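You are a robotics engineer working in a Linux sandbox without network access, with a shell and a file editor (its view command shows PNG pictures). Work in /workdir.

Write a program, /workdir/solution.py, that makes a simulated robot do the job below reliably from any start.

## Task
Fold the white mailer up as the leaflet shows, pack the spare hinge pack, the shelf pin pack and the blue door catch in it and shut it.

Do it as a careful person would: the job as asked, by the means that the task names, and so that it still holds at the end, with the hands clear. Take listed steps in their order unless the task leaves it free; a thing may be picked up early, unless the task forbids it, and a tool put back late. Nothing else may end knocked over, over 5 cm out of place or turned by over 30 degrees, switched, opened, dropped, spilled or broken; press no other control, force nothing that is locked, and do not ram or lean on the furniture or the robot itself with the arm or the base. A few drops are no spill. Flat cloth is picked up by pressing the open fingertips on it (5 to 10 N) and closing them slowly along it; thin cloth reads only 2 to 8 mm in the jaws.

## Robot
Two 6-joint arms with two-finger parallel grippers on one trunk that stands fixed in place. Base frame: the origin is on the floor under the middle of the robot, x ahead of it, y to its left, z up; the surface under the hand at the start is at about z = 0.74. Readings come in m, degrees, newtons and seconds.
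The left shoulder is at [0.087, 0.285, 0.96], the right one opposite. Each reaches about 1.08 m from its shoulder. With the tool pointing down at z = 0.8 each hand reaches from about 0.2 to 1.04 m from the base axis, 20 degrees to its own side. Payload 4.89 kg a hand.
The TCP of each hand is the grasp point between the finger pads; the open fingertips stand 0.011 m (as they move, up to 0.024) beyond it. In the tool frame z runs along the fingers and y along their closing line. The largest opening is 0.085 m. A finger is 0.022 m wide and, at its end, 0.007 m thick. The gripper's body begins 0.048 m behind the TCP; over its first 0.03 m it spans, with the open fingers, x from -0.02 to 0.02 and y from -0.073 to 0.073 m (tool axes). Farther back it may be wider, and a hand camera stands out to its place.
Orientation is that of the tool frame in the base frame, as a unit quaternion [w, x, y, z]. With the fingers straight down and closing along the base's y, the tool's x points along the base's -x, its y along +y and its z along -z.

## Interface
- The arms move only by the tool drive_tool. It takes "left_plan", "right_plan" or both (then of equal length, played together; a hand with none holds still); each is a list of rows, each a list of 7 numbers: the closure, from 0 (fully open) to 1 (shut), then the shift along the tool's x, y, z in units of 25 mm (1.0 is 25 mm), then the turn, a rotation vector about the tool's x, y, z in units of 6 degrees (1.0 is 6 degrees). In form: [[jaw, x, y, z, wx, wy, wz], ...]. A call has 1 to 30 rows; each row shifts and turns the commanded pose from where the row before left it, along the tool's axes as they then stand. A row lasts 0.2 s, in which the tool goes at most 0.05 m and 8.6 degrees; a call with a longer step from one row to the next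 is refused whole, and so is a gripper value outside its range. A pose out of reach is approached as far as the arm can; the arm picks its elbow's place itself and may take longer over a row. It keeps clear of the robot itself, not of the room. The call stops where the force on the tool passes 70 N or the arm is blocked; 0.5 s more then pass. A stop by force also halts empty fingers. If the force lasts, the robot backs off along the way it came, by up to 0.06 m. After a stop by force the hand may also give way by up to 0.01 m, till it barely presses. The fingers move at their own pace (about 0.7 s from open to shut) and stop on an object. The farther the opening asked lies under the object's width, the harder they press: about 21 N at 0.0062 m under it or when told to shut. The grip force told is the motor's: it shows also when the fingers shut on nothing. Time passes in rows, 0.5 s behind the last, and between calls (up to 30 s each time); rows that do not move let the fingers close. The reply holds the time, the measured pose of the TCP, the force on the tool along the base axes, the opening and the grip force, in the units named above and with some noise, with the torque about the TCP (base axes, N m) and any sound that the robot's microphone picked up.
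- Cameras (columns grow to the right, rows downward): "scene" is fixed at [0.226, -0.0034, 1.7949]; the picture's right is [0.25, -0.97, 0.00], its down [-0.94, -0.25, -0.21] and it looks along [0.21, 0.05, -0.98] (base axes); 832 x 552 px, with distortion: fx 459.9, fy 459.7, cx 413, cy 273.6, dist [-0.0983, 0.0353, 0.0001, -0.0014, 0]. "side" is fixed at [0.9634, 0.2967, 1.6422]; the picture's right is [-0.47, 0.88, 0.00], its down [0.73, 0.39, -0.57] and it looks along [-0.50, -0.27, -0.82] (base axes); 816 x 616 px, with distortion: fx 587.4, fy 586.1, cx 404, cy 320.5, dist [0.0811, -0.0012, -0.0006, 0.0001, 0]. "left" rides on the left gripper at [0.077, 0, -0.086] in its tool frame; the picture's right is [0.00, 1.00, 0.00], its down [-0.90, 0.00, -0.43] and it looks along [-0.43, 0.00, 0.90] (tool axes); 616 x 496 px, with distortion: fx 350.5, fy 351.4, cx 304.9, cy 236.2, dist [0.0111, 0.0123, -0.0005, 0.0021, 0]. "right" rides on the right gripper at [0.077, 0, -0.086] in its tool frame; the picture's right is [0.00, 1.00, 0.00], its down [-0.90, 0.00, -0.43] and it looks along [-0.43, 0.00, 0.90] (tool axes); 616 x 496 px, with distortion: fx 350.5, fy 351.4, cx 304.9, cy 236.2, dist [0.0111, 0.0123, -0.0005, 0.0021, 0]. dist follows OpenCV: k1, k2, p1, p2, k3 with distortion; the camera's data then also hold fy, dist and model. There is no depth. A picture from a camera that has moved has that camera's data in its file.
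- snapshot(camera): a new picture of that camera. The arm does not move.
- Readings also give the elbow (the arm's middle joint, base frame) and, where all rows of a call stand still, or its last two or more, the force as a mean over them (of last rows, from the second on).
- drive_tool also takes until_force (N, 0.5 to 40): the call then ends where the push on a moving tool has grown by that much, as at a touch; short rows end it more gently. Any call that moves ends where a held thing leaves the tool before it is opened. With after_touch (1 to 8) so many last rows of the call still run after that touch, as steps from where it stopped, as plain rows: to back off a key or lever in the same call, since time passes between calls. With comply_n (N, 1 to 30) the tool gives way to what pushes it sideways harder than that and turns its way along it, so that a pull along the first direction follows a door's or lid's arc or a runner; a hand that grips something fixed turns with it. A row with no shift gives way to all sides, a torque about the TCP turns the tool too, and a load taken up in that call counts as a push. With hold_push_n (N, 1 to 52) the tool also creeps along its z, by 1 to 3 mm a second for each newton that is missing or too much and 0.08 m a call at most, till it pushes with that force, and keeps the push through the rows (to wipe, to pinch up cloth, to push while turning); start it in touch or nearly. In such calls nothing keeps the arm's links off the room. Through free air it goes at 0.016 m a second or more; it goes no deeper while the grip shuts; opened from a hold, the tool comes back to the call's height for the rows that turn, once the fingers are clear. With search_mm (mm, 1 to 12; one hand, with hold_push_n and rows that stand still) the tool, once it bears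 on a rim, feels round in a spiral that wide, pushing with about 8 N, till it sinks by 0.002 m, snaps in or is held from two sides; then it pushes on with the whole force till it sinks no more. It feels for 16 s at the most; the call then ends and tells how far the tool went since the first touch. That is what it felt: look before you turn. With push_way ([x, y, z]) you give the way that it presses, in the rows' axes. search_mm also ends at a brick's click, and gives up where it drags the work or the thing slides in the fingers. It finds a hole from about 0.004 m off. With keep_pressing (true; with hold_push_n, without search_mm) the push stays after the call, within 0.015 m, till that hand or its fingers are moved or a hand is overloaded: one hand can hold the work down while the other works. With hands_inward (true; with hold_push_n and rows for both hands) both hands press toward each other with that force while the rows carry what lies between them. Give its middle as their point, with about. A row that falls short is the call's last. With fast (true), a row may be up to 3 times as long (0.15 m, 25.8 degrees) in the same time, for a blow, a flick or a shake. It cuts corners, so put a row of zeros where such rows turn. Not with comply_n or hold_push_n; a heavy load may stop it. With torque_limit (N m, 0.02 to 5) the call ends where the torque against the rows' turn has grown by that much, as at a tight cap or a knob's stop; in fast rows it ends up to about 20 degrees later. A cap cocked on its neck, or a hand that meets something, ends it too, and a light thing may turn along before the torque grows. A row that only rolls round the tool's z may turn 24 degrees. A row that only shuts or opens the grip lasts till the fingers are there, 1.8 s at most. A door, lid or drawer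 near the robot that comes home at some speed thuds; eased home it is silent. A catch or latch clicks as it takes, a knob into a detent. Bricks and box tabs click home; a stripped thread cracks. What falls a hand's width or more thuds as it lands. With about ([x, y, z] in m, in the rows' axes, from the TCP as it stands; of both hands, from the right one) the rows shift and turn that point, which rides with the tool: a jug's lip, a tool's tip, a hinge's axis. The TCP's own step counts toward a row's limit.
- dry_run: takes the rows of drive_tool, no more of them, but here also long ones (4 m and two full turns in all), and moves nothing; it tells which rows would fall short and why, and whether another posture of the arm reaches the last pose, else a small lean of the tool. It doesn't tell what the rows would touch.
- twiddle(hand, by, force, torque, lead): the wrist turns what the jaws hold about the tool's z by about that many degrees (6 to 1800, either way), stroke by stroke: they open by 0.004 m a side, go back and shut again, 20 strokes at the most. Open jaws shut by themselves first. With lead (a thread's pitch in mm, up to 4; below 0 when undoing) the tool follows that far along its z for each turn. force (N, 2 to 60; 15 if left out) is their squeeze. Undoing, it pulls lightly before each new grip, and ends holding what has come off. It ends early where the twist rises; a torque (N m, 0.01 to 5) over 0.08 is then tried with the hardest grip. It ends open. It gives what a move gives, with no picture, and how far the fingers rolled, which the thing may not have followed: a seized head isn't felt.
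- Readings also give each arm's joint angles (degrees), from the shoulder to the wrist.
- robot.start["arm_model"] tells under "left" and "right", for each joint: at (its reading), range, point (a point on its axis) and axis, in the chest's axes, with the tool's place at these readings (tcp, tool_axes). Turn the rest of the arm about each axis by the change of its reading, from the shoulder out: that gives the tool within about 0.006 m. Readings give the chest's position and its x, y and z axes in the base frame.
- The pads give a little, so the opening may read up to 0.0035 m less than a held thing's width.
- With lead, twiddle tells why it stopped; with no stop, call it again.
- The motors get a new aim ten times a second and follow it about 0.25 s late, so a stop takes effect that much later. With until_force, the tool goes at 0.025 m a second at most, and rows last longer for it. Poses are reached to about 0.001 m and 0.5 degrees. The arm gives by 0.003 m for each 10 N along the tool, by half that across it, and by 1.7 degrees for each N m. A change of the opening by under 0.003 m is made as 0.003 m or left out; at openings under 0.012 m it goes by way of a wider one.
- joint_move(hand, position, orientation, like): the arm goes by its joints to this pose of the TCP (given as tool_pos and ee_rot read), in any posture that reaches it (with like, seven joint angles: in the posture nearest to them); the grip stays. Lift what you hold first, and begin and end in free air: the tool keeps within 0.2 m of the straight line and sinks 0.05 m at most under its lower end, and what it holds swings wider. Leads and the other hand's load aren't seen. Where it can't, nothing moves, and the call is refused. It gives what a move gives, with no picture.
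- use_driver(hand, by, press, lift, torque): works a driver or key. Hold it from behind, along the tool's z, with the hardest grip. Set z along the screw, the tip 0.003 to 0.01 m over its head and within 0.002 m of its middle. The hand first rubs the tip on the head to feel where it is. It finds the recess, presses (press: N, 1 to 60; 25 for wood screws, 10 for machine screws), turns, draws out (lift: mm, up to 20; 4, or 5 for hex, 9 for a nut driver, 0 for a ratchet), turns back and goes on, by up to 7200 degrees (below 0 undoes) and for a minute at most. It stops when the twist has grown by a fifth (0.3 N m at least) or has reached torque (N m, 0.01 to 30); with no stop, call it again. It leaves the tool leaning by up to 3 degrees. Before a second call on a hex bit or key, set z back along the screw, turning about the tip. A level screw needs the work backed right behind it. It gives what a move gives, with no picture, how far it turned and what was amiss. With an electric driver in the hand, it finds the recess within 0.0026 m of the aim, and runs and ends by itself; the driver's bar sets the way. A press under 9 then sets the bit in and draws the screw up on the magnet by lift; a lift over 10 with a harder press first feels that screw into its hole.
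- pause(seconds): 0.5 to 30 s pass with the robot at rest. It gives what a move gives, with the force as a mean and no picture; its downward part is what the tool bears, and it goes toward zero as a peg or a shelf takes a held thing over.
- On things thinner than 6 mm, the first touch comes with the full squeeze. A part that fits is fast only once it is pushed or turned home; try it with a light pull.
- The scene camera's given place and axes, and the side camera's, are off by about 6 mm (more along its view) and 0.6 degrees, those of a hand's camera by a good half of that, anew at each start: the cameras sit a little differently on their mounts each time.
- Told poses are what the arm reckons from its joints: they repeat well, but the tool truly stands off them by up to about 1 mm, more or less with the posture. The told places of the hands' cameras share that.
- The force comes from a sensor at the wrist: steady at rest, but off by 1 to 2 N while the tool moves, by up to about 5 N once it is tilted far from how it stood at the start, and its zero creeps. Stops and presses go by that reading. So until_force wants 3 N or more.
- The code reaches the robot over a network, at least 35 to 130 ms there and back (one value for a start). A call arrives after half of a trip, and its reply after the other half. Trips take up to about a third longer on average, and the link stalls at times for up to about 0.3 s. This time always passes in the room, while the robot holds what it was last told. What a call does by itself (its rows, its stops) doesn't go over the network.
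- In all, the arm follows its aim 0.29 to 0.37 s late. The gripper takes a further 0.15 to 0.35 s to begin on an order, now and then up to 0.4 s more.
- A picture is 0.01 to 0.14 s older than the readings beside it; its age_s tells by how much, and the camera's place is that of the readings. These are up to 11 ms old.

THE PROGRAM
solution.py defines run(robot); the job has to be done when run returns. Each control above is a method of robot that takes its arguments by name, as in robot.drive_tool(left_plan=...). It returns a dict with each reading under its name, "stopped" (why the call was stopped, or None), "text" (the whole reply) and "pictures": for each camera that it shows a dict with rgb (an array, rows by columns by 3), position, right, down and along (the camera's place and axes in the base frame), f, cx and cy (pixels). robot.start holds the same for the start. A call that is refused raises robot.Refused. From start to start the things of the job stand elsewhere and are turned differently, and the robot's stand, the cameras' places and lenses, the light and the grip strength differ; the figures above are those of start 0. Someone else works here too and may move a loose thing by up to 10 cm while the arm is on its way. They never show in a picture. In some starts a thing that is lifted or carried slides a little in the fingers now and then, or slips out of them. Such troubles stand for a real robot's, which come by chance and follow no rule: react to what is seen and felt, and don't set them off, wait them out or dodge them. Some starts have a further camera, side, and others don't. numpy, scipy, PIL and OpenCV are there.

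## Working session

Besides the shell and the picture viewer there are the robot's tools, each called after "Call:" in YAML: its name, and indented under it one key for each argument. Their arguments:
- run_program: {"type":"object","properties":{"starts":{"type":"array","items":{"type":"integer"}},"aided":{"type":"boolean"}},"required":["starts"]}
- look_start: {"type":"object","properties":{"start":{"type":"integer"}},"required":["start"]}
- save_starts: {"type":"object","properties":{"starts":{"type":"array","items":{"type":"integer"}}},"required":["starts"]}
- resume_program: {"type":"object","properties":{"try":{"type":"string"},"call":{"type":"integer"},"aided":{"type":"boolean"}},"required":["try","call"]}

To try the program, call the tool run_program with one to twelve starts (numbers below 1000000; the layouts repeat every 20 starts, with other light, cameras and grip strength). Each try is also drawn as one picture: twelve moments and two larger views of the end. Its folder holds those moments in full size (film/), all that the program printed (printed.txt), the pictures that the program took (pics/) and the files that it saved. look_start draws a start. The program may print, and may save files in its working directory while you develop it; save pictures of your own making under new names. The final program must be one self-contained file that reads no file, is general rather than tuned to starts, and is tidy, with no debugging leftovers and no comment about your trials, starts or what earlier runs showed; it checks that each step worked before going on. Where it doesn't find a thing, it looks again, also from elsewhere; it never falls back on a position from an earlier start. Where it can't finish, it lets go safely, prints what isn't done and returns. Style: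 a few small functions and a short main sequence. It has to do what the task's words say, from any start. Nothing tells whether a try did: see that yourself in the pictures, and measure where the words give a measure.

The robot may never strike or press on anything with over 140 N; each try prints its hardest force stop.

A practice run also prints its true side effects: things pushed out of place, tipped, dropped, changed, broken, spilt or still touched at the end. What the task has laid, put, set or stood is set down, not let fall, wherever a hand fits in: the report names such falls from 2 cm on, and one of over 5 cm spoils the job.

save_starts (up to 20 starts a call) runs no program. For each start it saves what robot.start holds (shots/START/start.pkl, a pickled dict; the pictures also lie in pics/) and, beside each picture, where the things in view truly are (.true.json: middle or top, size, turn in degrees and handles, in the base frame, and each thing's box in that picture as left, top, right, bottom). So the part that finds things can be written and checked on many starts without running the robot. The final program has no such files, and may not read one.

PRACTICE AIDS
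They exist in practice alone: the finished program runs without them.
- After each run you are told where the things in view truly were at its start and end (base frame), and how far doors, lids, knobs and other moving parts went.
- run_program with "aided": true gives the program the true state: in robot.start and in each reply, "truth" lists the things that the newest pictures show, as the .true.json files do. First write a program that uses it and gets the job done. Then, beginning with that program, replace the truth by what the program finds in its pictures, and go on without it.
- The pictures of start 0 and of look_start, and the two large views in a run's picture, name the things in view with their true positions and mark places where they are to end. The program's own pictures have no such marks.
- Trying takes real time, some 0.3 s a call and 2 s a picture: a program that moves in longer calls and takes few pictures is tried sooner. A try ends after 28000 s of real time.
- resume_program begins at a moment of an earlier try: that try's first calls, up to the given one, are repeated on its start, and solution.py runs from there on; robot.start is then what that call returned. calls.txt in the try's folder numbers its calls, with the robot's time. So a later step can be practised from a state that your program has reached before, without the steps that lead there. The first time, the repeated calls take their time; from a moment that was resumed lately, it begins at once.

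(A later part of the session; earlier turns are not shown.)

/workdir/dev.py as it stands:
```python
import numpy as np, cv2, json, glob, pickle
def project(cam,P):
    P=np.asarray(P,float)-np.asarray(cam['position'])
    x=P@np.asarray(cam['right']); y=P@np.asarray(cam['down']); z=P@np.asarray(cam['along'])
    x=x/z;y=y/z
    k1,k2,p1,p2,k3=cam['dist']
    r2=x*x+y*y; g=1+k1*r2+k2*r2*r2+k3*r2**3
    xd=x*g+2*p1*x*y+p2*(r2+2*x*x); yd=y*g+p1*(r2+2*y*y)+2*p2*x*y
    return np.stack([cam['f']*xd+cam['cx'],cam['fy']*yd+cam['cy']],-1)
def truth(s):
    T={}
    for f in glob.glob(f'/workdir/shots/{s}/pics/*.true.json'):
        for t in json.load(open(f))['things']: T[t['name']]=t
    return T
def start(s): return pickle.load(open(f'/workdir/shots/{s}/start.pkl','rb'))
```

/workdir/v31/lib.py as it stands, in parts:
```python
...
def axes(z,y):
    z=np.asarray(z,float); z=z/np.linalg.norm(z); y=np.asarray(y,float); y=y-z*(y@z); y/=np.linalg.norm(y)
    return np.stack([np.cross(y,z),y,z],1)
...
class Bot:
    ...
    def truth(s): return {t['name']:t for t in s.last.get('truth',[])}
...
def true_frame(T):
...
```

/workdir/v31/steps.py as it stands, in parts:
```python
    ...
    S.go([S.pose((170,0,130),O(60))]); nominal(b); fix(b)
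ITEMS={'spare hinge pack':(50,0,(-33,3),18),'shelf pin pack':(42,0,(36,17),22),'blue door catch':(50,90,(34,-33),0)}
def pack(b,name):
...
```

View /workdir/pics/a.png

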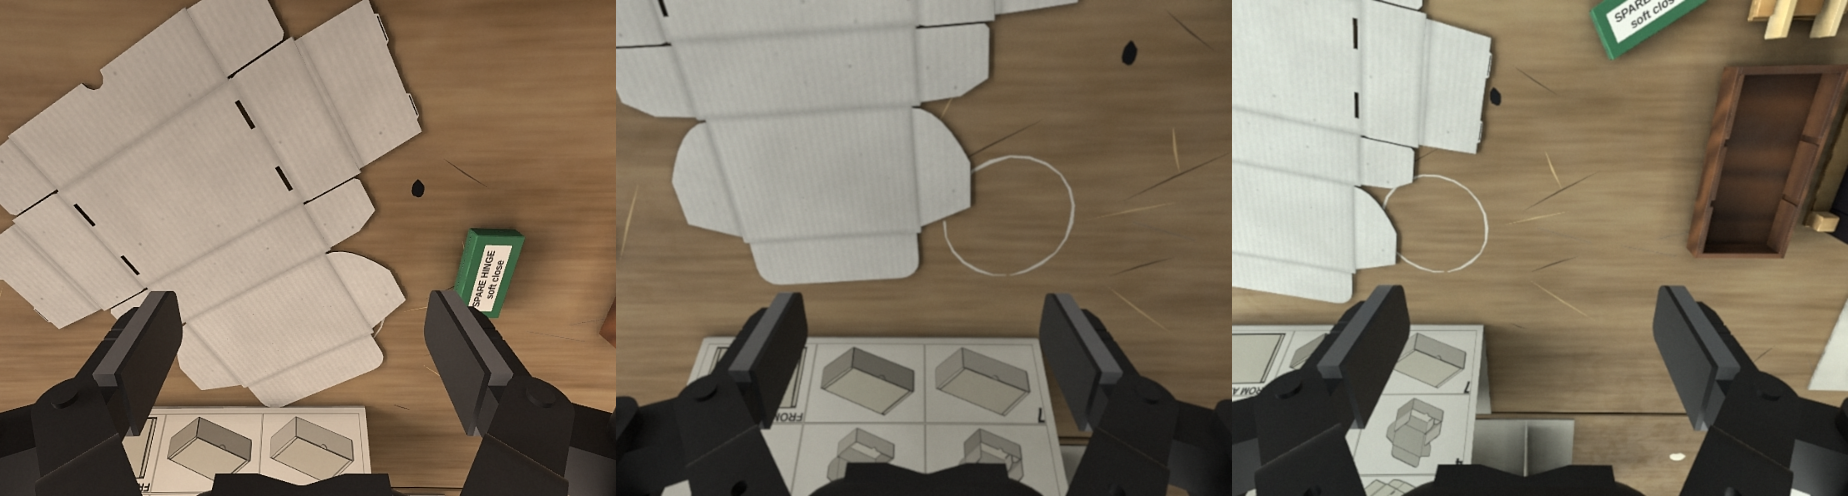

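```bash
cd /workdir && mkdir -p src && cat > src/a_geo.py <<'P'
"""Fold the white mailer, pack the three spare parts in it and shut it.

Lengths are in mm, angles in degrees. The mailer's frame lies on the table under the middle
of its base, with X to the right, Y toward the lid and Z up.
"""
import re
from collections import namedtuple

import cv2
import numpy as np
from scipy.optimize import least_squares
from scipy.spatial.transform import Rotation

TABLE = 740.0
HANDS = ('left', 'right')
UP = np.array([0.0, 0.0, 1.0])


class Hitch(Exception):
    """A step went wrong; it may be tried again after a new look."""


class Unfinished(Exception):
    """The job cannot be carried on."""


# ---------------------------------------------------------------- geometry

def rot(axis, degrees):
    return Rotation.from_rotvec(np.radians(degrees) * np.asarray(axis, float)).as_matrix()


def way(degrees):
    return np.array([np.cos(np.radians(degrees)), np.sin(np.radians(degrees))])


def wrap(degrees, period=360):
    return (degrees + period / 2) % period - period / 2


class Frame:
    """A place and a heading on the table."""

    def __init__(self, x, y, yaw):
        self.x, self.y, self.yaw = x, y, yaw
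        self.origin, self.axes = np.array([x, y, TABLE]), rot(UP, yaw)

    def to_base(self, points):
        return np.asarray(points, float) @ self.axes.T + self.origin

    def to_local(self, points):
        return (np.asarray(points, float) - self.origin) @ self.axes

    def distance(self, other, radius=150):
        """About how far points within the radius move from this frame to the other."""
        return np.linalg.norm(self.origin - other.origin) + radius * abs(np.radians(wrap(self.yaw - other.yaw)))


# ---------------------------------------------------------------- the mailer and the parts

Panel = namedtuple('Panel', 'parent pivot axis outline')
Part = namedtuple('Part', 'size grip turn offset spot')

PARTS = {
    'spare hinge pack': Part((105, 50, 20), 50, 0, 18, (-32, 3)),
    'shelf pin pack': Part((70, 42, 18), 42, 0, 22, (36, 17)),
    'blue door catch': Part((50, 22, 17), 50, 90, 0, (34, -33)),
}
SIDE = {-1: 'left', 1: 'right'}


def cut_blank():
    """The panels of the flat blank, each hinged on its parent."""
    def rectangle(x0, x1, y0, y1):
        return [(x0, y0), (x1, y0), (x1, y1), (x0, y1)]

    ear = np.array([(0, 2.5), (63, 2.5), (63, 45), (38, 60.5), (0, 60.5)])
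    wing = np.array([(0, 2), (10, 4), (20, 10), (40, 33), (54, 57), (54, 107), (0, 124)])
    tuck = [(93, 259.1), (93, 302), (89, 312), (79, 316)]
    panels = {
        'base': (None, (0, 0), (1, 0), rectangle(-108.3, 108.3, -66.5, 66.5)),
        'front wall': ('base', (0, -66.5), (-1, 0), rectangle(-105, 105, -129.4, -66.5)),
        'back wall': ('base', (0, 66.5), (1, 0), rectangle(-105, 105, 66.5, 129.4)),
        'lid': ('back wall', (0, 129.4), (1, 0), rectangle(-97, 97, 129.4, 259.1)),
        'tuck flap': ('lid', (0, 259.1), (1, 0), tuck + [(-x, y) for x, y in tuck[::-1]]),
    }
    for s, side in SIDE.items():
        for name, parent, x, outline in (
                ('front ear', 'front wall', 105, (ear + (105, 66.5)) * (1, -1)),
                ('back ear', 'back wall', 105, ear + (105, 66.5)),
                ('lid wing', 'lid', 97, wing + (97, 129.4)),
                ('outer wall', 'base', 108.3, rectangle(108.3, 171.3, -66, 66)),
                ('wall top', side + ' outer wall', 171.3, rectangle(171.3, 178, -64, 64)),
                ('inner wall', side + ' wall top', 178, rectangle(178, 240, -62, 62))):
            panels[f'{side} {name}'] = (parent, (s * x, 0), (0, -s), np.multiply(outline, (s, 1)))
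    return {name: Panel(parent, np.array([*pivot, 0.0]), (*axis, 0),
                        cv2.convexHull(np.float32(outline))[:, 0].astype(float))
            for name, (parent, pivot, axis, outline) in panels.items()}


PANELS = cut_blank()


def rim(outline, spacing=6):
    """Points along a counter-clockwise outline, and the directions in which it runs there."""
    points, directions = [], []
    for a, b in zip(outline, np.roll(outline, -1, 0)):
        length = np.linalg.norm(b - a)
        count = int(length / spacing)
        points += [a + (b - a) * (k + 1) / (count + 1) for k in range(count)]
        directions += [(b - a) / length] * count
    return np.array(points), np.array(directions)


RIMS = {name: rim(panel.outline) for name, panel in PANELS.items()}


def fold(angles):
    """Turn and shift of each panel's middle plane at these hinge angles."""
    placed = {None: (np.eye(3), 1.5 * UP)}
    for name, panel in PANELS.items():
        turn, shift = placed[panel.parent]
        hinge = rot(panel.axis, angles.get(name, 0))
        placed[name] = (turn @ hinge, shift + turn @ (panel.pivot - hinge @ panel.pivot))
    del placed[None]
    return placed


def ray_hits(placed, eye, points):
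    """Where rays from the eye first meet the card: 1 at the points themselves, inf for a miss."""
    nearest = np.full(len(points), np.inf)
    for name, (turn, shift) in placed.items():
        start, rays = (eye - shift) @ turn, (points - eye) @ turn
        along = (1.5 * np.sign(start[2]) - start[2]) / (rays[:, 2] + 1e-9)
        spots = start[:2] + along[:, None] * rays[:, :2]
        outline = PANELS[name].outline
        inward = (np.roll(outline, -1, 0) - outline) @ [[0, 1], [-1, 0]]
        inside = (spots @ inward.T >= (outline * inward).sum(1)).all(1) & (along > 0)
        nearest = np.where(inside, np.minimum(nearest, along), nearest)
    return nearest
P
cat > src/b_eyes.py <<'P'


# ---------------------------------------------------------------- vision

def sample(image, pixels):
    """The image's values at these pixels; NaN outside it."""
    flat = np.float32(pixels).reshape(-1, 2)
    rows = np.resize(flat, (len(flat) // 1024 + 1, 1024, 2))
    values = cv2.remap(image, rows, None, cv2.INTER_LINEAR, borderValue=(np.nan,) * 4)
    return values.reshape(-1, *image.shape[2:])[:len(flat)].reshape(*pixels.shape[:-1], *image.shape[2:])


class View:
    """One undistorted picture. What the open fingers or the frame's border hide is NaN."""

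    def __init__(self, camera, picture, mount):
        self.camera, self.mount = camera, mount
        self.eye = 1000 * np.array(picture['position'])
        self.axes = np.array([picture['right'], picture['down'], picture['along']])
        self.focal = np.array([picture['f'], picture.get('fy', picture['f'])])
        self.centre = np.array([picture['cx'], picture['cy']])
        rgb = np.float32(picture['rgb'])
        lens = np.vstack([np.c_[np.diag(self.focal), self.centre], UP])
        pixels = cv2.initUndistortRectifyMap(lens, np.array(picture.get('dist', np.zeros(5))), None, lens,
                                             rgb.shape[1::-1], cv2.CV_32FC2)[0]
        self.rgb = sample(rgb, pixels)
        if camera in HANDS:
            v, u = (np.indices(rgb.shape[:2]).T - self.centre[::-1]).T / self.focal[0]
            self.rgb[(v > 0.6) | ((abs(u) > 0.28) & (v > 0.1 + 0.6 * np.maximum(0, abs(u) - 0.5)))] = np.nan
        white = self.rgb[..., 2] - 0.45 * self.rgb[..., 0]
        self.white = white / (0.5 * np.nanpercentile(self.rgb.min(2), 97))

    def project(self, points, mount=None):
        """Pixels of points in the base frame; the mount is the camera's shift and turn off its told place."""
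        mount = self.mount if mount is None else mount
        seen = (points - self.eye) @ (rot(mount[3:], 1) @ self.axes).T + mount[:3]
        return seen[..., :2] / np.maximum(seen[..., 2:], 1) * self.focal + self.centre


Edges = namedtuple('Edges', 'points outward free')


def edges_seen(view, frame, angles, names=PANELS):
    """Visible points on the panels' rims, their outward directions and whether no card lies behind."""
    placed, eye = fold(angles), frame.to_local(view.eye)
    points, outward = [], []
    for name in names:
        turn, shift = placed[name]
        facing = np.sign((eye - shift) @ turn[:, 2])
        spots = RIMS[name][0] @ turn[:, :2].T + shift + 1.5 * facing * turn[:, 2]
        across = facing * np.cross(RIMS[name][1] @ turn[:, :2].T, eye - spots)
        points.append(spots)
        outward.append(across / np.linalg.norm(across, axis=1, keepdims=True))
    points, outward = np.vstack(points), np.vstack(outward)
    inner, outer = ray_hits(placed, eye, points - 0.7 * outward), ray_hits(placed, eye, points + 4.5 * outward)
    visible = (inner > 0.985) & (inner < 1.05) & (outer > 1.02)
    return Edges(points[visible], outward[visible], np.isinf(outer[visible]))


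def match_edges(view, frame, angles, reach):
    """Model points on the mailer's silhouette, with the pixels and normals of the edges found near them."""
    edges = edges_seen(view, frame, angles)
    points = edges.points[edges.free]
    pixels = view.project(frame.to_base(points))
    normals = view.project(frame.to_base(points + edges.outward[edges.free])) - pixels
    normals /= np.linalg.norm(normals, axis=1, keepdims=True)
    steps = np.arange(-reach - 2.5, reach + 2.6, 0.5)
    profile = sample(cv2.GaussianBlur(view.white, (0, 0), 0.8), pixels[:, None] + steps[:, None] * normals[:, None])
    drop = np.nan_to_num(profile[:, :-6] - profile[:, 6:], nan=-1)
    rows, best = np.arange(len(drop)), drop[:, 2:-2].argmax(1) + 2
    before, peak, after = (drop[rows, best + k] for k in (-2, 0, 2))
    found = (peak > 0.15) & (peak >= np.maximum(before, after)) & (np.minimum(before, after) > -1)
    offset = steps[best + 3] + 0.5 * (before - after) / np.minimum(before + after - 2 * peak, -1e-6)
    in_view = np.isfinite(sample(view.white, pixels)).sum()
    return points[found], (pixels + offset[:, None] * normals)[found], normals[found], in_view


def search_mailer(views, frame, angles, span, turn_span, step):
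    """The best of a grid of frames: white just inside the silhouette and not just outside."""
    shifts = np.stack(np.meshgrid(*[np.arange(-span, span + 1, step)] * 2, 0), -1).reshape(-1, 1, 3)
    yaws = frame.yaw + np.arange(-turn_span, turn_span + 0.1, step / 2.5)
    score = np.zeros((len(yaws), len(shifts)))
    for view in views:
        edges = edges_seen(view, frame, angles)
        points, outward = edges.points[edges.free][::3], edges.outward[edges.free][::3]
        white = np.clip(cv2.GaussianBlur(view.white, (0, 0), 1.5), 0.1, 0.7)
        for k, yaw in enumerate(yaws):
            inner, outer = (sample(white, view.project(Frame(frame.x, frame.y, yaw).to_base(points + d * outward) + shifts))
                            for d in (-0.8 * step, 0.8 * step))
            score[k] += np.nansum(inner - outer, 1)
    k, n = np.unravel_index(score.argmax(), score.shape)
    return Frame(frame.x + shifts[n, 0, 0], frame.y + shifts[n, 0, 1], yaws[k])


def fit_mailer(views, frame, angles, calibrate=False):
    """Refine the frame on the silhouette; gives it and the share of the silhouette that agrees.

    With calibrate, the cameras' mounts are refined along with it.
    """
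    cameras = sorted({view.camera for view in views}) if calibrate else []
    spread = [np.repeat((2.5, 0.25) if camera in HANDS else (6, 0.6), 3) for camera in cameras]
    spread = np.concatenate([(50, 50, 20), np.full(3 * len(views), 0.6 if calibrate else 1.0), *spread])
    first = np.r_[frame.x, frame.y, frame.yaw, np.zeros(len(spread) - 3)]

    def mount_of(view, values):
        if not calibrate:
            return view.mount
        return values[3 + 3 * len(views):].reshape(-1, 6)[cameras.index(view.camera)]

    def misses(values):
        frame, sway = Frame(*values[:3]), values[3:].reshape(-1, 3)
        return np.concatenate([
            ((view.project(frame.to_base(points) + sway[k], mount_of(view, values)) - pixels) * normals).sum(1)
            for k, (view, (points, pixels, normals, _)) in enumerate(zip(views, matches))])

    values = first
    for reach in (20, 10, 5, 3):
        matches = [match_edges(view, Frame(*values[:3]), angles, reach) for view in views]
        for _ in range(3):
            weights = 1 / np.hypot(1, misses(values) / (0.2 * reach + 0.3))
            values = least_squares(lambda v: np.r_[weights * misses(v) / 1.5, (v - first) / spread], values,
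                                   x_scale=spread, max_nfev=3).x
        for view in views:
            view.mount[:] = mount_of(view, values)
    agreeing = (abs(misses(values)) < 1.5).sum() / max(60, sum(match[3] for match in matches))
    return Frame(*values[:3]), agreeing


def colour_mask(view, name):
    red, green, blue = np.nan_to_num(cv2.GaussianBlur(view.rgb, (0, 0), 0.7)).transpose(2, 0, 1) + 4
    if name == 'spare hinge pack':
        return (green > 1.15 * red) & (green > 1.08 * blue)
    if name == 'shelf pin pack':
        return (red > 1.65 * green) & (red * blue > 1.3 * green * green)
    return (blue > 1.5 * red) & (blue > 1.2 * green)


Sighting = namedtuple('Sighting', 'frame misfit')


def sight_part(view, name, floor=0):
    """Blobs of the part's colour, each with the frame in which a block of its size covers it best."""
    size = np.array(PARTS[name].size)
    corners = (np.indices((2, 2, 2)).reshape(3, -1).T - (0.5, 0.5, 0)) * size + floor * UP
    directions = way(np.arange(0, 360, 7.5))
    mask = cv2.morphologyEx(np.uint8(colour_mask(view, name)), cv2.MORPH_CLOSE, np.ones((5, 5)))
    for contour in cv2.findContours(mask, cv2.RETR_EXTERNAL, cv2.CHAIN_APPROX_SIMPLE)[0]:
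        hull = cv2.convexHull(contour)
        ray = np.append((hull[:, 0].mean(0) - view.centre) / view.focal, 1) @ view.axes
        depth = (TABLE + floor + size[2] / 2 - view.eye[2]) / min(ray[2], -0.1)
        scale = depth / view.focal[0]
        if not 0.3 < cv2.contourArea(hull) * scale ** 2 / (size[0] * size[1]) < 3.5:
            continue
        extent = (hull[:, 0] @ directions).max(0) + 0.3

        def misses(values):
            return scale * ((view.project(Frame(*values).to_base(corners)) @ directions).max(0) - extent)

        fits = [least_squares(misses, [*(view.eye + depth * ray)[:2], yaw], max_nfev=15) for yaw in (0, 60, 120)]
        best = min(fits, key=lambda fit: fit.cost)
        yield Sighting(Frame(*best.x), np.sqrt(np.mean(best.fun ** 2)))
P
cat > t1.py <<'P'
import sys,time; sys.path.insert(0,'/workdir')
exec(open('/workdir/src/a_geo.py').read()+open('/workdir/src/b_eyes.py').read())
import dev
from lib import true_frame
ALL=list(range(20))+list(range(120,140))+list(range(240,260))
def views_of(n,cams=('scene','side','left','right')):
    s=dev.start(n); return [View(c,s['pictures'][c],np.zeros(6)) for c in cams]
def truth_frame(n):
    M=true_frame(dev.truth(n)); return Frame(M.o[0]*1000,M.o[1]*1000,M.yaw)
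if __name__=='__main__':
    for n in ALL[int(sys.argv[1])::int(sys.argv[2])]:
        V=views_of(n); G=truth_frame(n); t=time.time()
        F=search_mailer(V[:1],Frame(530,0,-90),{},330,180,16); t1=time.time()-t
        F2=search_mailer(V[:1],F,{},16,8,5)
        F3,q=fit_mailer(V,F2,{},True)
        e=lambda F:'%5.1f %5.1f %5.2f'%(F.x-G.x,F.y-G.y,wrap(F.yaw-G.yaw))
        print(n,e(F),'|',e(F2),'|',e(F3),'q %.2f'%q,'t %.1f %.1f'%(t1,time.time()-t))
P
python3 t1.py 0 3
```

```text
0   4.5   1.9 -1.63 |   3.5  -4.1  0.37 |  -1.0   0.9 -0.19 q 0.97 t 1.1 1.5
3  -8.1  10.7  1.18 |  -9.1   4.7  1.18 |  -0.3  -1.4 -0.13 q 0.95 t 1.1 1.6
6   5.1   7.2 -1.85 |  -0.9  -3.8  0.15 |  -0.4  -3.2 -0.03 q 0.96 t 1.1 1.6
9   9.0  23.1 -0.86 |  13.0  17.1 -0.86 |  -1.0  -2.2 -0.00 q 0.95 t 1.1 1.5
12   6.3  -7.0  1.70 |   5.3  -8.0 -0.30 |   1.4  -1.3  0.07 q 0.92 t 1.1 1.5
15 -13.2   2.4  1.59 | -14.2  -3.6 -0.41 |   0.1  -3.3  0.01 q 0.92 t 1.1 1.5
18   4.3   2.6 -2.13 |   8.3   1.6 -0.13 |   1.9  -2.3  0.15 q 0.95 t 1.0 1.5
121  -0.8   8.3 -1.38 |   3.2   7.3  0.62 |   0.1  -1.6  0.17 q 0.96 t 1.1 1.5
124   9.9  -0.3 -1.80 |   8.9  -6.3  0.20 |  -1.0   0.3 -0.08 q 0.93 t 1.0 1.4
127  -3.9  -7.0 -1.36 |   0.1  -8.0  0.64 |   0.4  -3.4  0.09 q 0.95 t 1.0 1.4
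130 -13.2   5.6 -0.11 |  -9.2  -0.4 -0.11 |   0.2  -1.0  0.05 q 0.90 t 1.0 1.5
133  -6.6 -12.0 -0.70 |  -7.6  -3.0 -0.70 |  -2.3   0.7 -0.03 q 0.94 t 1.1 1.5
136   7.1 -15.3  1.16 |  11.1 -11.3 -0.84 |  -0.7  -1.7 -0.06 q 0.96 t 1.0 1.4
139  -2.8   7.2 -3.71 |  -8.8   1.2  0.29 |  -1.5  -1.2 -0.06 q 0.94 t 1.0 1.4
242 -16.6  -5.2 -3.55 | -12.6  -1.2 -1.55 |  -4.8   1.4 -0.13 q 0.93 t 1.0 1.4
245  20.9  18.7 -0.39 |  14.9  22.7 -0.39 |  -3.2   2.3 -0.09 q 0.92 t 1.1 1.5
248  -3.2   5.3 -2.74 |  -9.2  -0.7 -0.74 |  -3.3  -1.6 -0.19 q 0.80 t 1.1 1.5
251  -3.1   9.3 -2.07 |   0.9   8.3 -0.07 |   1.2   0.2 -0.13 q 0.94 t 1.2 1.6
254   4.3   7.9  2.62 |  -1.7   1.9  0.62 |  -0.1  -2.6 -0.03 q 0.96 t 1.1 1.6
257  -7.2   1.3  1.17 |   1.8   0.3 -0.83 |   0.4  -0.6  0.04 q 0.96 t 1.1 1.6
```

```bash
cd /workdir && cat > t2.py <<'P'
from t1 import *
X,Y=np.meshgrid(np.arange(0,260,0.4),np.arange(330,-140,-0.4)); acc=np.zeros(X.shape+(3,)); cnt=np.zeros(X.shape)
res={}; errs={k:[] for k in PARTS}
for n in ALL:
    V=views_of(n); F,q=fit_mailer(V,search_mailer(V[:1],truth_frame(n),{},30,4,5),{},True); T=dev.truth(n); G=truth_frame(n)
    for v in V[2:]:
        for s in (1,-1):
            im=sample(v.rgb,v.project(F.to_base(np.stack([s*X,Y,np.full_like(X,3)],-1)))); ok=np.isfinite(im[...,0]); acc[ok]+=im[ok]; cnt+=ok
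        P,px,nr,_=match_edges(v,F,{},4); d=((px-v.project(F.to_base(P)))*nr).sum(1)*np.linalg.norm(F.to_base(P)-v.eye,axis=1)/v.focal[0]
        for p,e in zip(P,d): res.setdefault((round(abs(p[0])),round(p[1])),[]).append(e)
    for name in PARTS:
        if name not in T: continue
        t=T[name]; c=np.array(t['centre'][:2])*1000
        for v in V:
            for S in sight_part(v,name):
                d=F.to_local([S.frame.x,S.frame.y,0])[:2]-G.to_local([*c,0])[:2]
                errs[name].append((n,v.camera,np.linalg.norm(d),wrap(S.frame.yaw-t['yaw'],180),S.misfit))
print(' '.join(f'{k[0]},{k[1]}:{np.median(v):.1f}' for k,v in sorted(res.items(),key=lambda t:(t[0][1],t[0][0])) if abs(np.median(v))>0.55))
cv2.imwrite('pics/a.png',np.rot90(np.uint8(acc/np.maximum(cnt,1)[...,None])[:,:,::-1]))
for k,E in errs.items():
    good=[e for e in E if e[2]<30]; bad=[e for e in E if e[2]>=30]
    for cam in ('scene','side','left','right'):
        g=np.array([e[2:] for e in good if e[1]==cam])
        if len(g): print(k,cam,len(g),'err50/90',np.percentile(g[:,0],[50,90]).round(1),'yaw',np.percentile(abs(g[:,1]),[50,90]).round(1),'misfit',np.percentile(g[:,2],[50,75,90]).round(1))
    print('  false:',len(bad),sorted(round(float(e[4]),1) for e in bad)[:10])
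P
python3 t2.py
```

```text
0,-129:-2.9 6,-129:-0.9 127,-127:-1.0 132,-127:-1.4 138,-127:-1.8 148,-124:-1.5 153,-121:-1.1 158,-118:-0.7 184,-62:2.0 189,-62:1.6 195,-62:1.3 201,-62:1.0 206,-62:0.6 229,-62:-0.6 234,-62:-0.9 240,-44:2.3 240,-38:1.8 240,-32:1.6 240,-27:2.0 240,27:2.1 240,32:1.7 240,38:1.8 240,44:2.4 184,62:2.2 189,62:1.9 195,62:1.6 201,62:1.3 206,62:1.0 212,62:0.8 153,121:-0.7 148,124:-1.1 110,127:1.0 132,127:-0.7 138,127:-1.1 112,136:-0.9 124,147:0.8 127,151:0.8 130,155:0.7 146,238:-1.6 140,240:-1.4 135,241:-1.2 129,243:-0.9 124,245:-0.7 97,253:1.6 91,259:1.5 93,297:-0.7 91,307:-2.4 84,314:-2.2
spare hinge pack scene 54 err50/90 [1.5 8.1] yaw [0.7 5.9] misfit [2.9 4.7 8.3]
spare hinge pack side 59 err50/90 [1.2 6.4] yaw [0.8 4.1] misfit [2.2 3.  4.3]
spare hinge pack left 42 err50/90 [ 1.8 19. ] yaw [ 0.8 18.4] misfit [ 2.3  5.7 13.4]
  false: 28 [4.4, 4.9, 5.4, 6.4, 7.7, 9.3, 10.0, 10.6, 10.8, 10.9]
shelf pin pack scene 54 err50/90 [1.2 9. ] yaw [0.8 6.6] misfit [3.5 4.3 9.7]
shelf pin pack side 54 err50/90 [2.  6.5] yaw [1.4 7.8] misfit [3.8 6.9 7.8]
shelf pin pack right 39 err50/90 [ 1.8 10.9] yaw [ 0.4 10.4] misfit [2.3 3.6 7.4]
  false: 16 [4.3, 5.2, 7.1, 7.1, 7.2, 7.3, 7.3, 7.4, 7.5, 7.9]
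blue door catch scene 60 err50/90 [0.8 2.3] yaw [1.  2.3] misfit [3.9 4.7 6.5]
blue door catch side 48 err50/90 [1. 4.] yaw [ 3.8 21.6] misfit [3.9 5.5 6.9]
blue door catch left 3 err50/90 [11.5 14.6] yaw [36.6 65.8] misfit [11.5 12.  12.3]
blue door catch right 49 err50/90 [1.3 2.6] yaw [0.7 4.1] misfit [2.6 3.  3.9]
  false: 245 [1.5, 2.3, 2.4, 2.4, 2.6, 2.6, 2.7, 2.7, 3.0, 3.2]
```

View /workdir/pics/a.png

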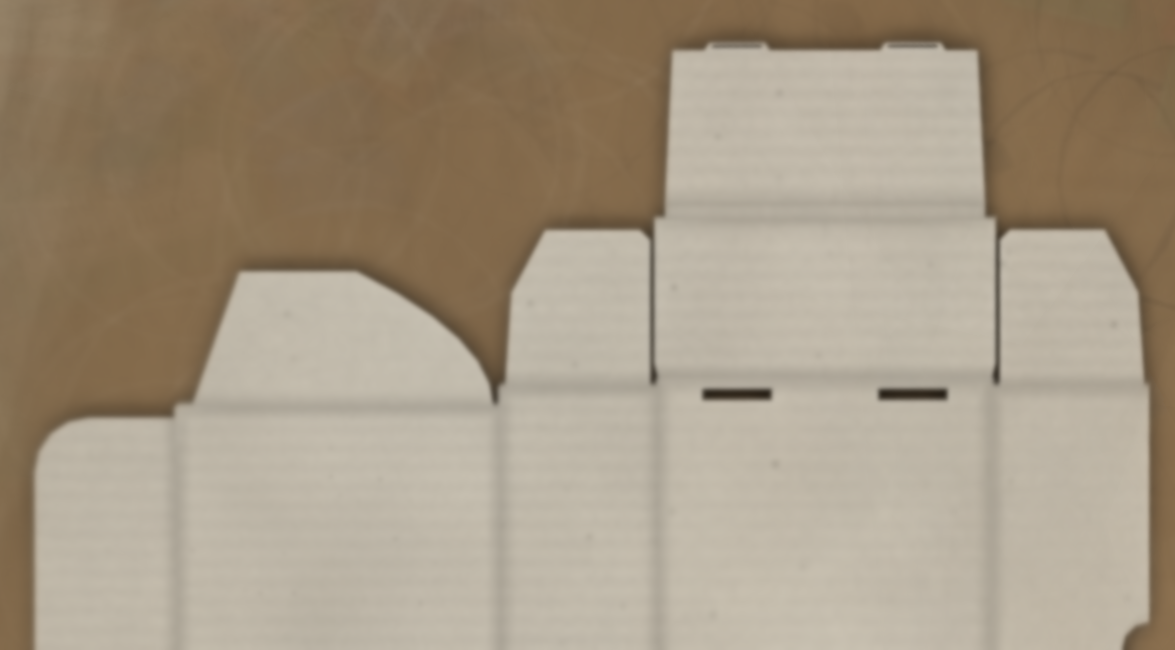

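```bash
cd /workdir && python3 - <<'P'
s=open('src/a_geo.py').read()
s=s.replace("[(0, 2.5), (63, 2.5), (63, 45), (38, 60.5), (0, 60.5)]","[(0, 2.5), (63, 2.5), (63, 45), (38, 59), (0, 61.7)]")
s=s.replace("[(0, 2), (10, 4), (20, 10), (40, 33), (54, 57), (54, 107), (0, 124)]","[(0, 3), (12, 6), (25, 14.5), (40, 31.5), (54.5, 57), (54.5, 105), (0, 123)]")
s=s.replace("[(93, 259.1), (93, 302), (89, 312), (79, 316)]","[(93, 259.1), (93, 296), (86, 310), (72, 316)]")
s=s.replace("rectangle(108.3, 171.3, -66, 66)","rectangle(108.3, 171.3, -68, 68)")
s=s.replace("rectangle(178, 240, -62, 62)","[(178, -64), (240, -61), (240, 61), (178, 64)]")
s=s.replace("rectangle(-97, 97, 129.4, 259.1)","rectangle(-98, 98, 129.4, 259.1)")
open('src/a_geo.py','w').write(s)
P
cat > t3.py <<'P'
from t1 import *
rows=[]
for name in PARTS:
    row=[];k=0
    for n in ALL[::2]:
        T=dev.truth(n)
        if name not in T: continue
        v=views_of(n,('left' if 'hinge' in name else 'right',))[0]; u=v.project(np.array(T[name]['centre'])*1000).astype(int); r=60 if 'hinge' in name else 40
        if not(r<u[0]<616-r and r<u[1]<496-r) or np.isnan(v.rgb[u[1],u[0],0]): continue
        im=np.uint8(np.nan_to_num(v.rgb))[u[1]-r:u[1]+r,u[0]-r:u[0]+r,::-1]; m=np.uint8(colour_mask(v,name))[u[1]-r:u[1]+r,u[0]-r:u[0]+r]
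        im=cv2.resize(im,(200,200),interpolation=cv2.INTER_CUBIC); m=cv2.resize(m,(200,200),interpolation=cv2.INTER_NEAREST)
        cv2.drawContours(im,cv2.findContours(m,cv2.RETR_EXTERNAL,cv2.CHAIN_APPROX_SIMPLE)[0],-1,(0,255,255),1); row.append(im)
    print(name,T.get(name)); rows.append(np.hstack((row*2)[:8]))
cv2.imwrite('pics/a.png',np.vstack(rows))
P
python3 t3.py
```

```text
spare hinge pack {'name': 'spare hinge pack', 'centre': [0.617, 0.261, 0.75], 'size': [0.105, 0.05, 0.02], 'yaw': -176.0, 'tilt': 0, 'foot_top_z': [0.74, 0.76], 'box': [365, 105, 414, 201]}
shelf pin pack {'name': 'shelf pin pack', 'centre': [0.359, -0.255, 0.749], 'size': [0.07, 0.042, 0.018], 'yaw': 175.0, 'tilt': 0, 'foot_top_z': [0.74, 0.758]}
blue door catch {'name': 'blue door catch', 'centre': [0.596, -0.259, 0.748], 'size': [0.05, 0.022, 0.017], 'yaw': 136.0, 'tilt': 0, 'foot_top_z': [0.74, 0.757]}
```

View /workdir/pics/a.png

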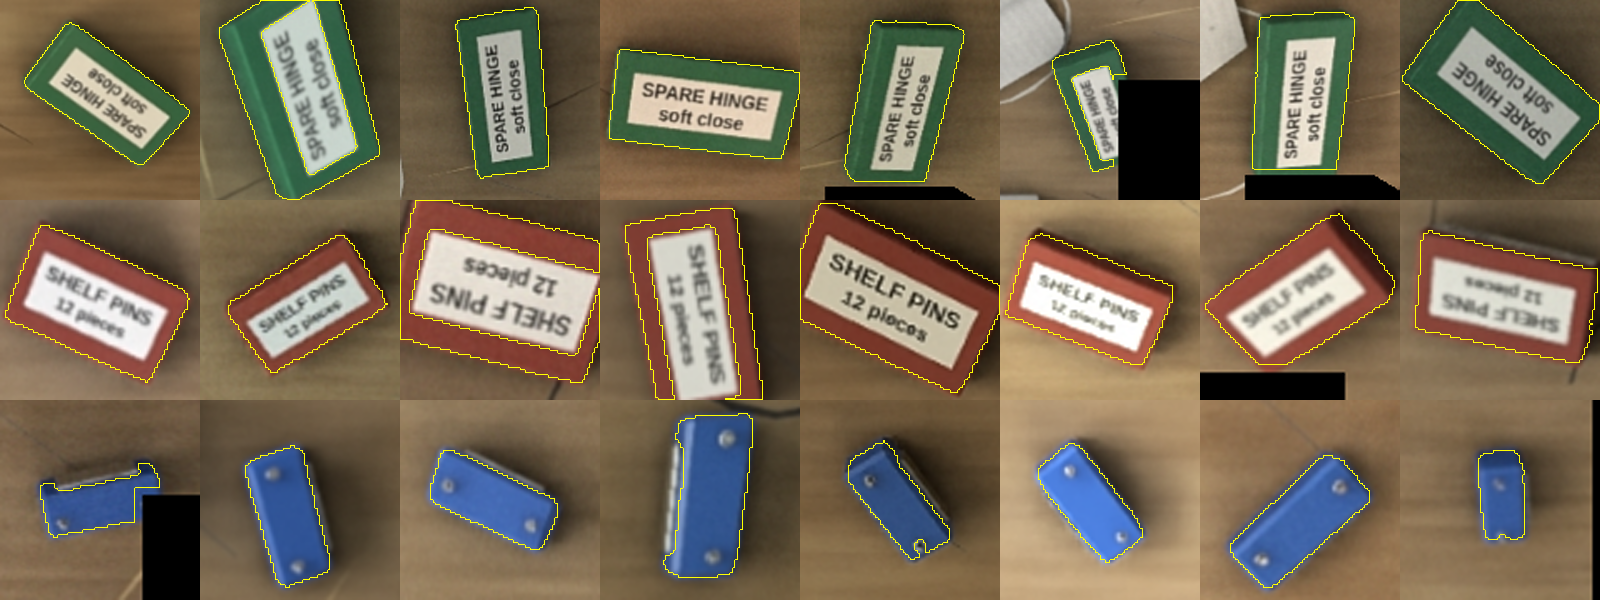

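```bash
cd /workdir && python3 - <<'P'
s=open('src/b_eyes.py').read()
s=s[:s.index("def colour_mask")]
s+='''def colour_mask(view, name):
    red, green, blue = np.nan_to_num(cv2.GaussianBlur(view.rgb, (0, 0), 0.7)).transpose(2, 0, 1) + 4
    if name == 'spare hinge pack':
        return (green > 1.15 * red) & (green > 1.08 * blue)
    if name == 'shelf pin pack':
        return (red > 1.6 * green) & (red * blue > 1.3 * green * green)
    return (blue > 1.5 * red) & (blue > 1.33 * green)


Sighting = namedtuple('Sighting', 'frame weight')


def sight_part(view, name):
    """Blobs of the part's colour, each with the frame in which a rounded block of its size covers it best."""
    size = np.array(PARTS[name].size)
    corners = (np.indices((2, 2, 2)).reshape(3, -1).T - 0.5) * (size - 6) + size[2] / 2 * UP
    directions = way(np.arange(0, 360, 7.5))
    mask = cv2.morphologyEx(np.uint8(colour_mask(view, name)), cv2.MORPH_CLOSE, np.ones((5, 5)))
    for contour in cv2.findContours(mask, cv2.RETR_EXTERNAL, cv2.CHAIN_APPROX_SIMPLE)[0]:
        hull = cv2.convexHull(contour)
        ray = np.append((hull[:, 0].mean(0) - view.centre) / view.focal, 1) @ view.axes
        depth = (TABLE + size[2] / 2 - view.eye[2]) / min(ray[2], -0.1)
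        scale = depth / view.focal[0]
        if not 0.3 < cv2.contourArea(hull) * scale ** 2 / (size[0] * size[1]) < 3.5:
            continue
        extent = (hull[:, 0] @ directions).max(0)

        def misses(values):
            model = (view.project(Frame(*values[:3]).to_base(corners)) @ directions).max(0)
            return np.append(scale * (model - extent) + values[3], 2.5 * (values[3] - 3 + 0.8 * scale))

        fits = [least_squares(misses, [*(view.eye + depth * ray)[:2], yaw, 2], max_nfev=15) for yaw in (0, 60, 120)]
        best = min(fits, key=lambda fit: fit.cost)
        misfit = np.sqrt(np.mean(best.fun ** 2))
        if misfit < 0.12 * size[1] + 0.5:
            yield Sighting(Frame(*best.x[:3]), 1 / (misfit ** 2 + (0.7 * scale) ** 2))


def find_part(views, name, bench):
    """The place on the bench on which most of the views agree, or None."""
    sightings = [s for view in views for s in sight_part(view, name) if bench.holds(s.frame.x, s.frame.y, -15)]

    def support(sighting):
        near = [s for s in sightings if sighting.frame.distance(s.frame, 0) < 20]
        return len(near) + sighting.weight

    return max(sightings, key=support).frame if sightings else None


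class Bench:
    """The work top around the flat blank: its front and right edges, and where it is bare."""
    CELL = 4

    def __init__(self, views, mailer):
        middle = mailer.to_base((0, 90, 0))
        self.xs, self.ys = (c + np.arange(-span, span, self.CELL) for c, span in zip(middle, (440, 760)))
        self.grid = np.stack(np.meshgrid(self.xs, self.ys, TABLE, indexing='ij'), -1)[:, :, 0]
        maps = [np.log(sample(cv2.GaussianBlur(view.rgb, (0, 0), 1), view.project(self.grid)) + 8) for view in views]
        blank = self.footprint([mailer], 12)
        maps = [np.where(blank[..., None], np.nan, colours) for colours in maps]
        near = (abs(self.xs - middle[0]) < 150)[:, None] & (abs(self.ys - middle[1]) < 330)
        wood = np.array([self.like(colours, near) for colours in maps]).any(0)
        cluttered = cv2.morphologyEx(np.uint8(~wood & ~blank), cv2.MORPH_OPEN, np.ones((4, 4))) > 0
        beside = abs(self.ys - middle[1]) < 400
        self.front = self.edge([m[:, beside] for m in maps], self.xs, middle[0] - 400, middle[0] - 110)
        depth = (self.xs > self.front + 20) & (self.xs < self.front + 450)
        self.right = self.edge([m[depth].transpose(1, 0, 2) for m in maps], self.ys, middle[1] - 740, middle[1] - 300)
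        blocked = cluttered[:, abs(self.ys - middle[1]) < 260].mean(1) > 0.35
        self.back = self.xs[(blocked & (self.xs > middle[0] + 120)) | (self.xs == self.xs[-1])][0]
        self.bare = ~cluttered & self.holds(self.grid[..., 0], self.grid[..., 1])

    @staticmethod
    def like(colours, reference):
        """Cells of about the colour that prevails among the reference cells."""
        known = colours[reference & np.isfinite(colours[..., 0])]
        if len(known) < 300:
            return np.zeros(reference.shape, bool)
        change = colours - np.median(known, 0)
        shade = change.mean(2)
        return (abs(change - shade[..., None]).max(2) < 0.085) & (shade > -0.5) & (shade < 0.3)

    @staticmethod
    def edge(maps, places, low, high):
        """Where between low and high the strongest straight edge runs across the maps' rows."""
        strength = np.zeros(len(places) - 4)
        for colours in maps:
            change = colours[4:] - colours[:-4]
            shade = change.mean(2, keepdims=True)
            step = np.clip(np.concatenate([shade, 3 * (change - shade)], 2), -0.3, 0.3)
            strength += np.linalg.norm(np.nansum(step, 1), axis=1)
        strength = np.convolve(strength, (1, 2, 3, 2, 1), 'same')
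        return places[2:-2][np.argmax(strength * ((places > low) & (places < high))[2:-2])]

    def holds(self, x, y, margin=0):
        return (x > self.front + margin) & (x < self.back + 150) & (y > self.right + margin) & (y < self.ys[-1])

    def footprint(self, frames, margin, outlines=None):
        """The cells within the margin of the flat blank, or of these outlines, in any of the frames."""
        cover = np.zeros(self.grid.shape[:2], np.uint8)
        for frame in frames:
            for outline in outlines or [panel.outline for panel in PANELS.values()]:
                corners = (frame.to_base(np.c_[outline, np.zeros(len(outline))]) - self.grid[0, 0]) / self.CELL
                cv2.fillConvexPoly(cover, np.int32(corners[:, 1::-1].round()), 1)
        return cv2.distanceTransform(1 - cover, cv2.DIST_L2, 5) * self.CELL <= margin
'''
open('src/b_eyes.py','w').write(s)
P
cat > t4.py <<'P'
from t1 import *
XE=[283,273,436,314,422,395,229,324,368,344,371,371,385,337,320,269,229,232,297,371]; ims=[]; R={}
for n in ALL:
    V=views_of(n,('scene','left','right') if n%3 else ('scene','side','left','right')); F,q=fit_mailer(V,search_mailer(V[:1],truth_frame(n),{},30,4,5),{},True); T=dev.truth(n)
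    B=Bench(V,F); o=[]
    for name in PARTS:
        f=find_part(V,name,B); t=T.get(name)
        o.append('-' if f is None else '?' if t is None else '%.0f/%.0f'%(np.hypot(f.x-t['centre'][0]*1e3,f.y-t['centre'][1]*1e3),abs(wrap(f.yaw-t['yaw'],180))))
    R.setdefault(n%20,[]).append('%4.0f %4.0f %4.0f %-14s'%(B.front-XE[n%20],B.back-XE[n%20]-505,B.right,' '.join(o)))
    if n in (0,121,122,6,127,249,255,16,252,133): ims.append(np.uint8(B.bare[::-1,::-1])*200)
for k,v in R.items(): print(k,' | '.join(v))
cv2.imwrite('pics/a.png',np.vstack([np.hstack(ims[:5]),np.hstack(ims[5:])]))
P
python3 t4.py
```

```text
0 -122    1 -360 1/1 1/0 0/1    | -115    0 -366 1/1 3/1 2/1    | -120    7 -361 4/0 2/0 2/1   
1    2   13 -410 3/0 1/0 2/1    |    5   16 -412 1/0 3/1 3/1    | -123   16 -409 2/0 10/19 4/0 
2   -3   -4 -560 3/0 3/1 2/1    |  -12   -9 -559 4/0 4/2 5/1    |   -9  -10 -557 4/0 6/0 5/0   
3   16   15 -512 2/0 1/1 2/1    | -148   15 -512 1/0 1/1 0/0    |   18   17 -512 4/0 2/0 3/1   
4    7   14 -460 11/2 2/0 1/0   |    8   15 -460 2/1 1/1 1/1    |    8   15 -464 3/2 4/0 4/0   
5  -19   -8 -510 3/0 5/0 5/1    |  -16   -9 -510 3/1 1/0 2/0    |  -23   -8 -509 5/1 3/0 3/1   
6  -72   11 -465 6/0 2/0 3/0    |  -66    9 -461 3/0 3/0 2/1    |  -66   13 -515 4/0 2/0 3/1   
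7    7   18 -355 6/1 1/0 3/0    |    5   16 -361 3/0 4/0 4/1    |    6   17 -359 1/0 1/0 1/0   
8    9   16 -412 3/1 4/1 5/1    |   12   19 -656 6/9 3/0 3/0    |    8   15 -521 9/13 5/0 6/0  
9  -14   -7 -364 1/1 3/0 3/0    |   -9   -2 -360 4/1 2/0 3/0    |   -9   -2 -359 5/1 2/0 2/1   
10    7   18 -410 1/1 1/1 0/1    |    7   18 -411 1/1 1/1 1/0    |    6   17 -410 1/0 1/2 2/0   
11    7   14 -699 2/0 3/0 4/1    |   12   19 -515 4/0 5/2 5/0    |    7   18 -511 2/1 1/1 2/0   
12   -3    8 -412 2/0 4/0 3/0    |   -5    6 -412 2/0 3/1 2/0    |   -6    5 -411 1/1 1/0 1/1   
13 -182    1 -513 2/0 5/1 3/0    |   -9   -2 -506 3/0 2/0 2/1    | -183   -0 -339 2/0 - 1/0     
14 -160   19 -512 10/10 3/0 3/0  |    7   14 -508 5/3 4/0 3/1    | -159   16 -377 6/1 4/0 -     
15 -109   22 -514 3/0 1/4 3/1    | -111   16 -509 4/0 4/0 4/0    | -104   23 -510 3/1 1/1 1/0   
16  -75    4 -411 1/1 2/0 2/1    |  -58    5 -404 1/0 2/0 2/0    |  -62    5 -408 1/0 2/1 2/1   
17  -73   10 -721 2/1 1/0 2/0    |  -70    9 -357 3/0 0/1 2/1    |  -73   10 -362 1/0 0/2 1/1   
18 -131   -4 -411 2/0 4/0 2/0    | -139  -12 -410 3/0 3/1 4/0    | -142   -7 -475 2/0 3/0 2/1   
19    8   15 -413 1/1 4/2 4/0    |    9   16 -412 2/1 1/2 3/1    |    9   20 -414 4/1 5/0 3/2   
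```

View /workdir/pics/a.png

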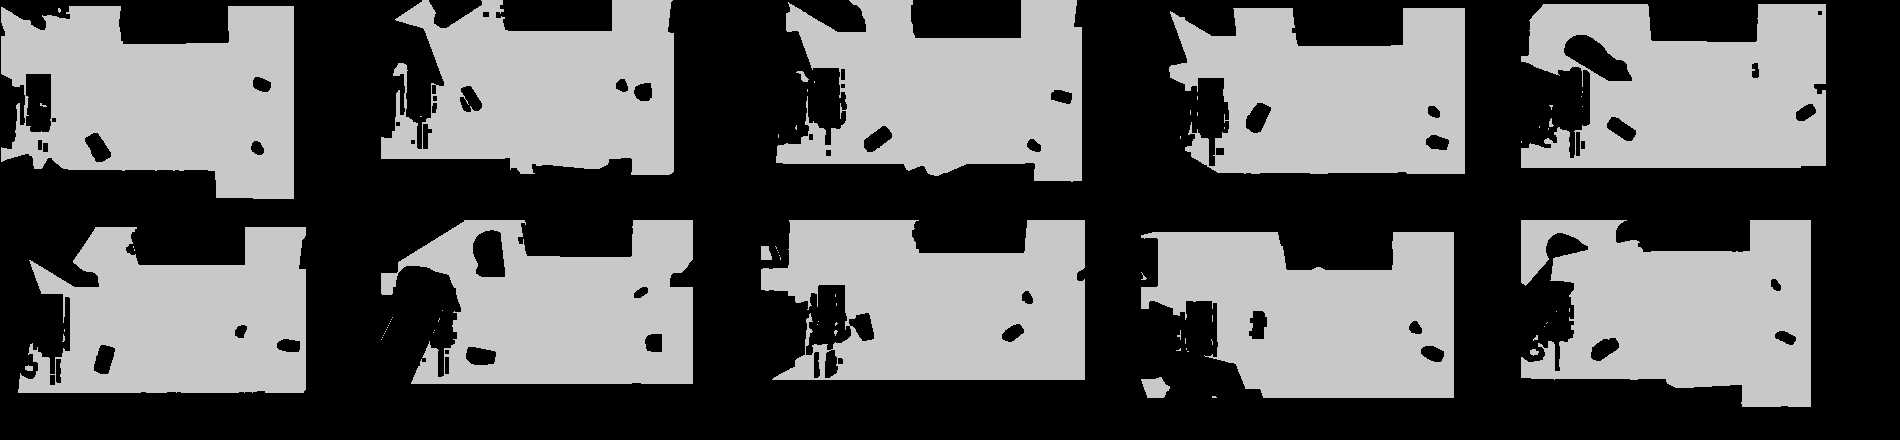

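```bash
cd /workdir && python3 - <<'P'
s=open('src/b_eyes.py').read()
a=s.index("        wood = np.array([self.like"); b=s.index("        blocked = cluttered")
s=s[:a]+'''        wood = np.array([self.like(colours, near) for colours in maps])
        cluttered = cv2.morphologyEx(np.uint8(~wood.any(0) & ~blank), cv2.MORPH_OPEN, np.ones((4, 4))) > 0
        beside = abs(self.ys - middle[1]) < 400
        self.front = self.edge(maps[:, :, beside], wood[:, :, beside], self.xs, middle[0] - 110)
        depth = (self.xs > self.front + 20) & (self.xs < self.front + 450)
        self.right = self.edge(maps[:, depth].swapaxes(1, 2), wood[:, depth].swapaxes(1, 2), self.ys, middle[1] - 300)
'''+s[b:]
s=s.replace("maps = [np.where(blank[..., None], np.nan, colours) for colours in maps]","maps = np.where(blank[..., None], np.nan, maps)")
a=s.index("    def edge("); b=s.index("    def holds")
s=s[:a]+'''    def edge(maps, wood, places, limit):
        """The place below the limit where the wood most clearly begins along a row of the maps."""
        change = np.where(wood[:, 4:, :, None], maps[:, 4:] - maps[:, :-4], np.nan)
        shade = change.mean(3, keepdims=True)
        steps = np.clip(np.concatenate([shade, 3 * (change - shade)], 3), -0.12, 0.12)
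        strength = np.convolve(np.linalg.norm(np.nansum(steps, 2), axis=2).sum(0), (1, 2, 3, 2, 1), 'same')
        return places[2:-2][np.argmax(strength * (places[2:-2] < limit))]

'''+s[b:]
open('src/b_eyes.py','w').write(s)
P
python3 t4.py | cut -c1-110 | sed -e 's/ [0-9?-]*\/*[0-9]* [0-9?-]*\/*[0-9]* [0-9?-]*\/*[0-9]* *|/|/g'
```

```text
0   -2    1 -360|   -7    0 -362|   -0    7 -361 4/0 2/0 2/1   
1    6   13 -410|    9   16 -412|    9   16 -409 2/0 10/19 4/0 
2   -3   -4 -560|  -12   -9 -559|   -9  -10 -557 4/0 6/0 5/0   
3   16   15 -512|   16   15 -512|   22   17 -512 4/0 2/0 3/1   
4    7   14 -460|    8   15 -460|    8   15 -464 3/2 4/0 4/0   
5  -19   -8 -510|  -16   -9 -510|  -23   -8 -509 5/1 3/0 3/1   
6    4   11 -461|    2    9 -457|  -62   13 -463 4/0 2/0 3/1   
7   11   18 -355|    5   16 -361|   10   17 -359 1/0 1/0 1/0   
8    9   16 -412|   12   19 -408|    8   15 -413 9/13 5/0 6/0  
9  -14   -7 -360|   -9   -2 -360|   -9   -2 -359 5/1 2/0 2/1   
10   11   18 -410|   47   18 -411|   10   17 -410 1/0 1/2 2/0   
11    7   14 -511|   12   19 -515|    7   18 -507 2/1 1/1 2/0   
12    1    8 -412|   -5    6 -408|   -6    5 -411 1/1 1/0 1/1   
13   -6    1 -513|   -9   -2 -510|   -7   -0 -511 2/0 2/1 1/0   
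14    8   19 -512|    7   14 -508|    9   16 -513 6/1 4/0 4/1   
15 -105   22 -514|    5   16 -509|   16   23 -510 3/1 1/1 1/0   
16    1    4 -411|    2    5 -412|    2    5 -408 1/0 2/1 2/1   
17   -1   10 -361|   -2    9 -357|   -1   10 -358 1/0 0/2 1/1   
18  -15   -4 -411|  -19  -12 -406| -134   -7 -415 2/0 3/0 2/1   
19    8   15 -413|    9   16 -412|    9   20 -414 4/1 5/0 3/2   
```

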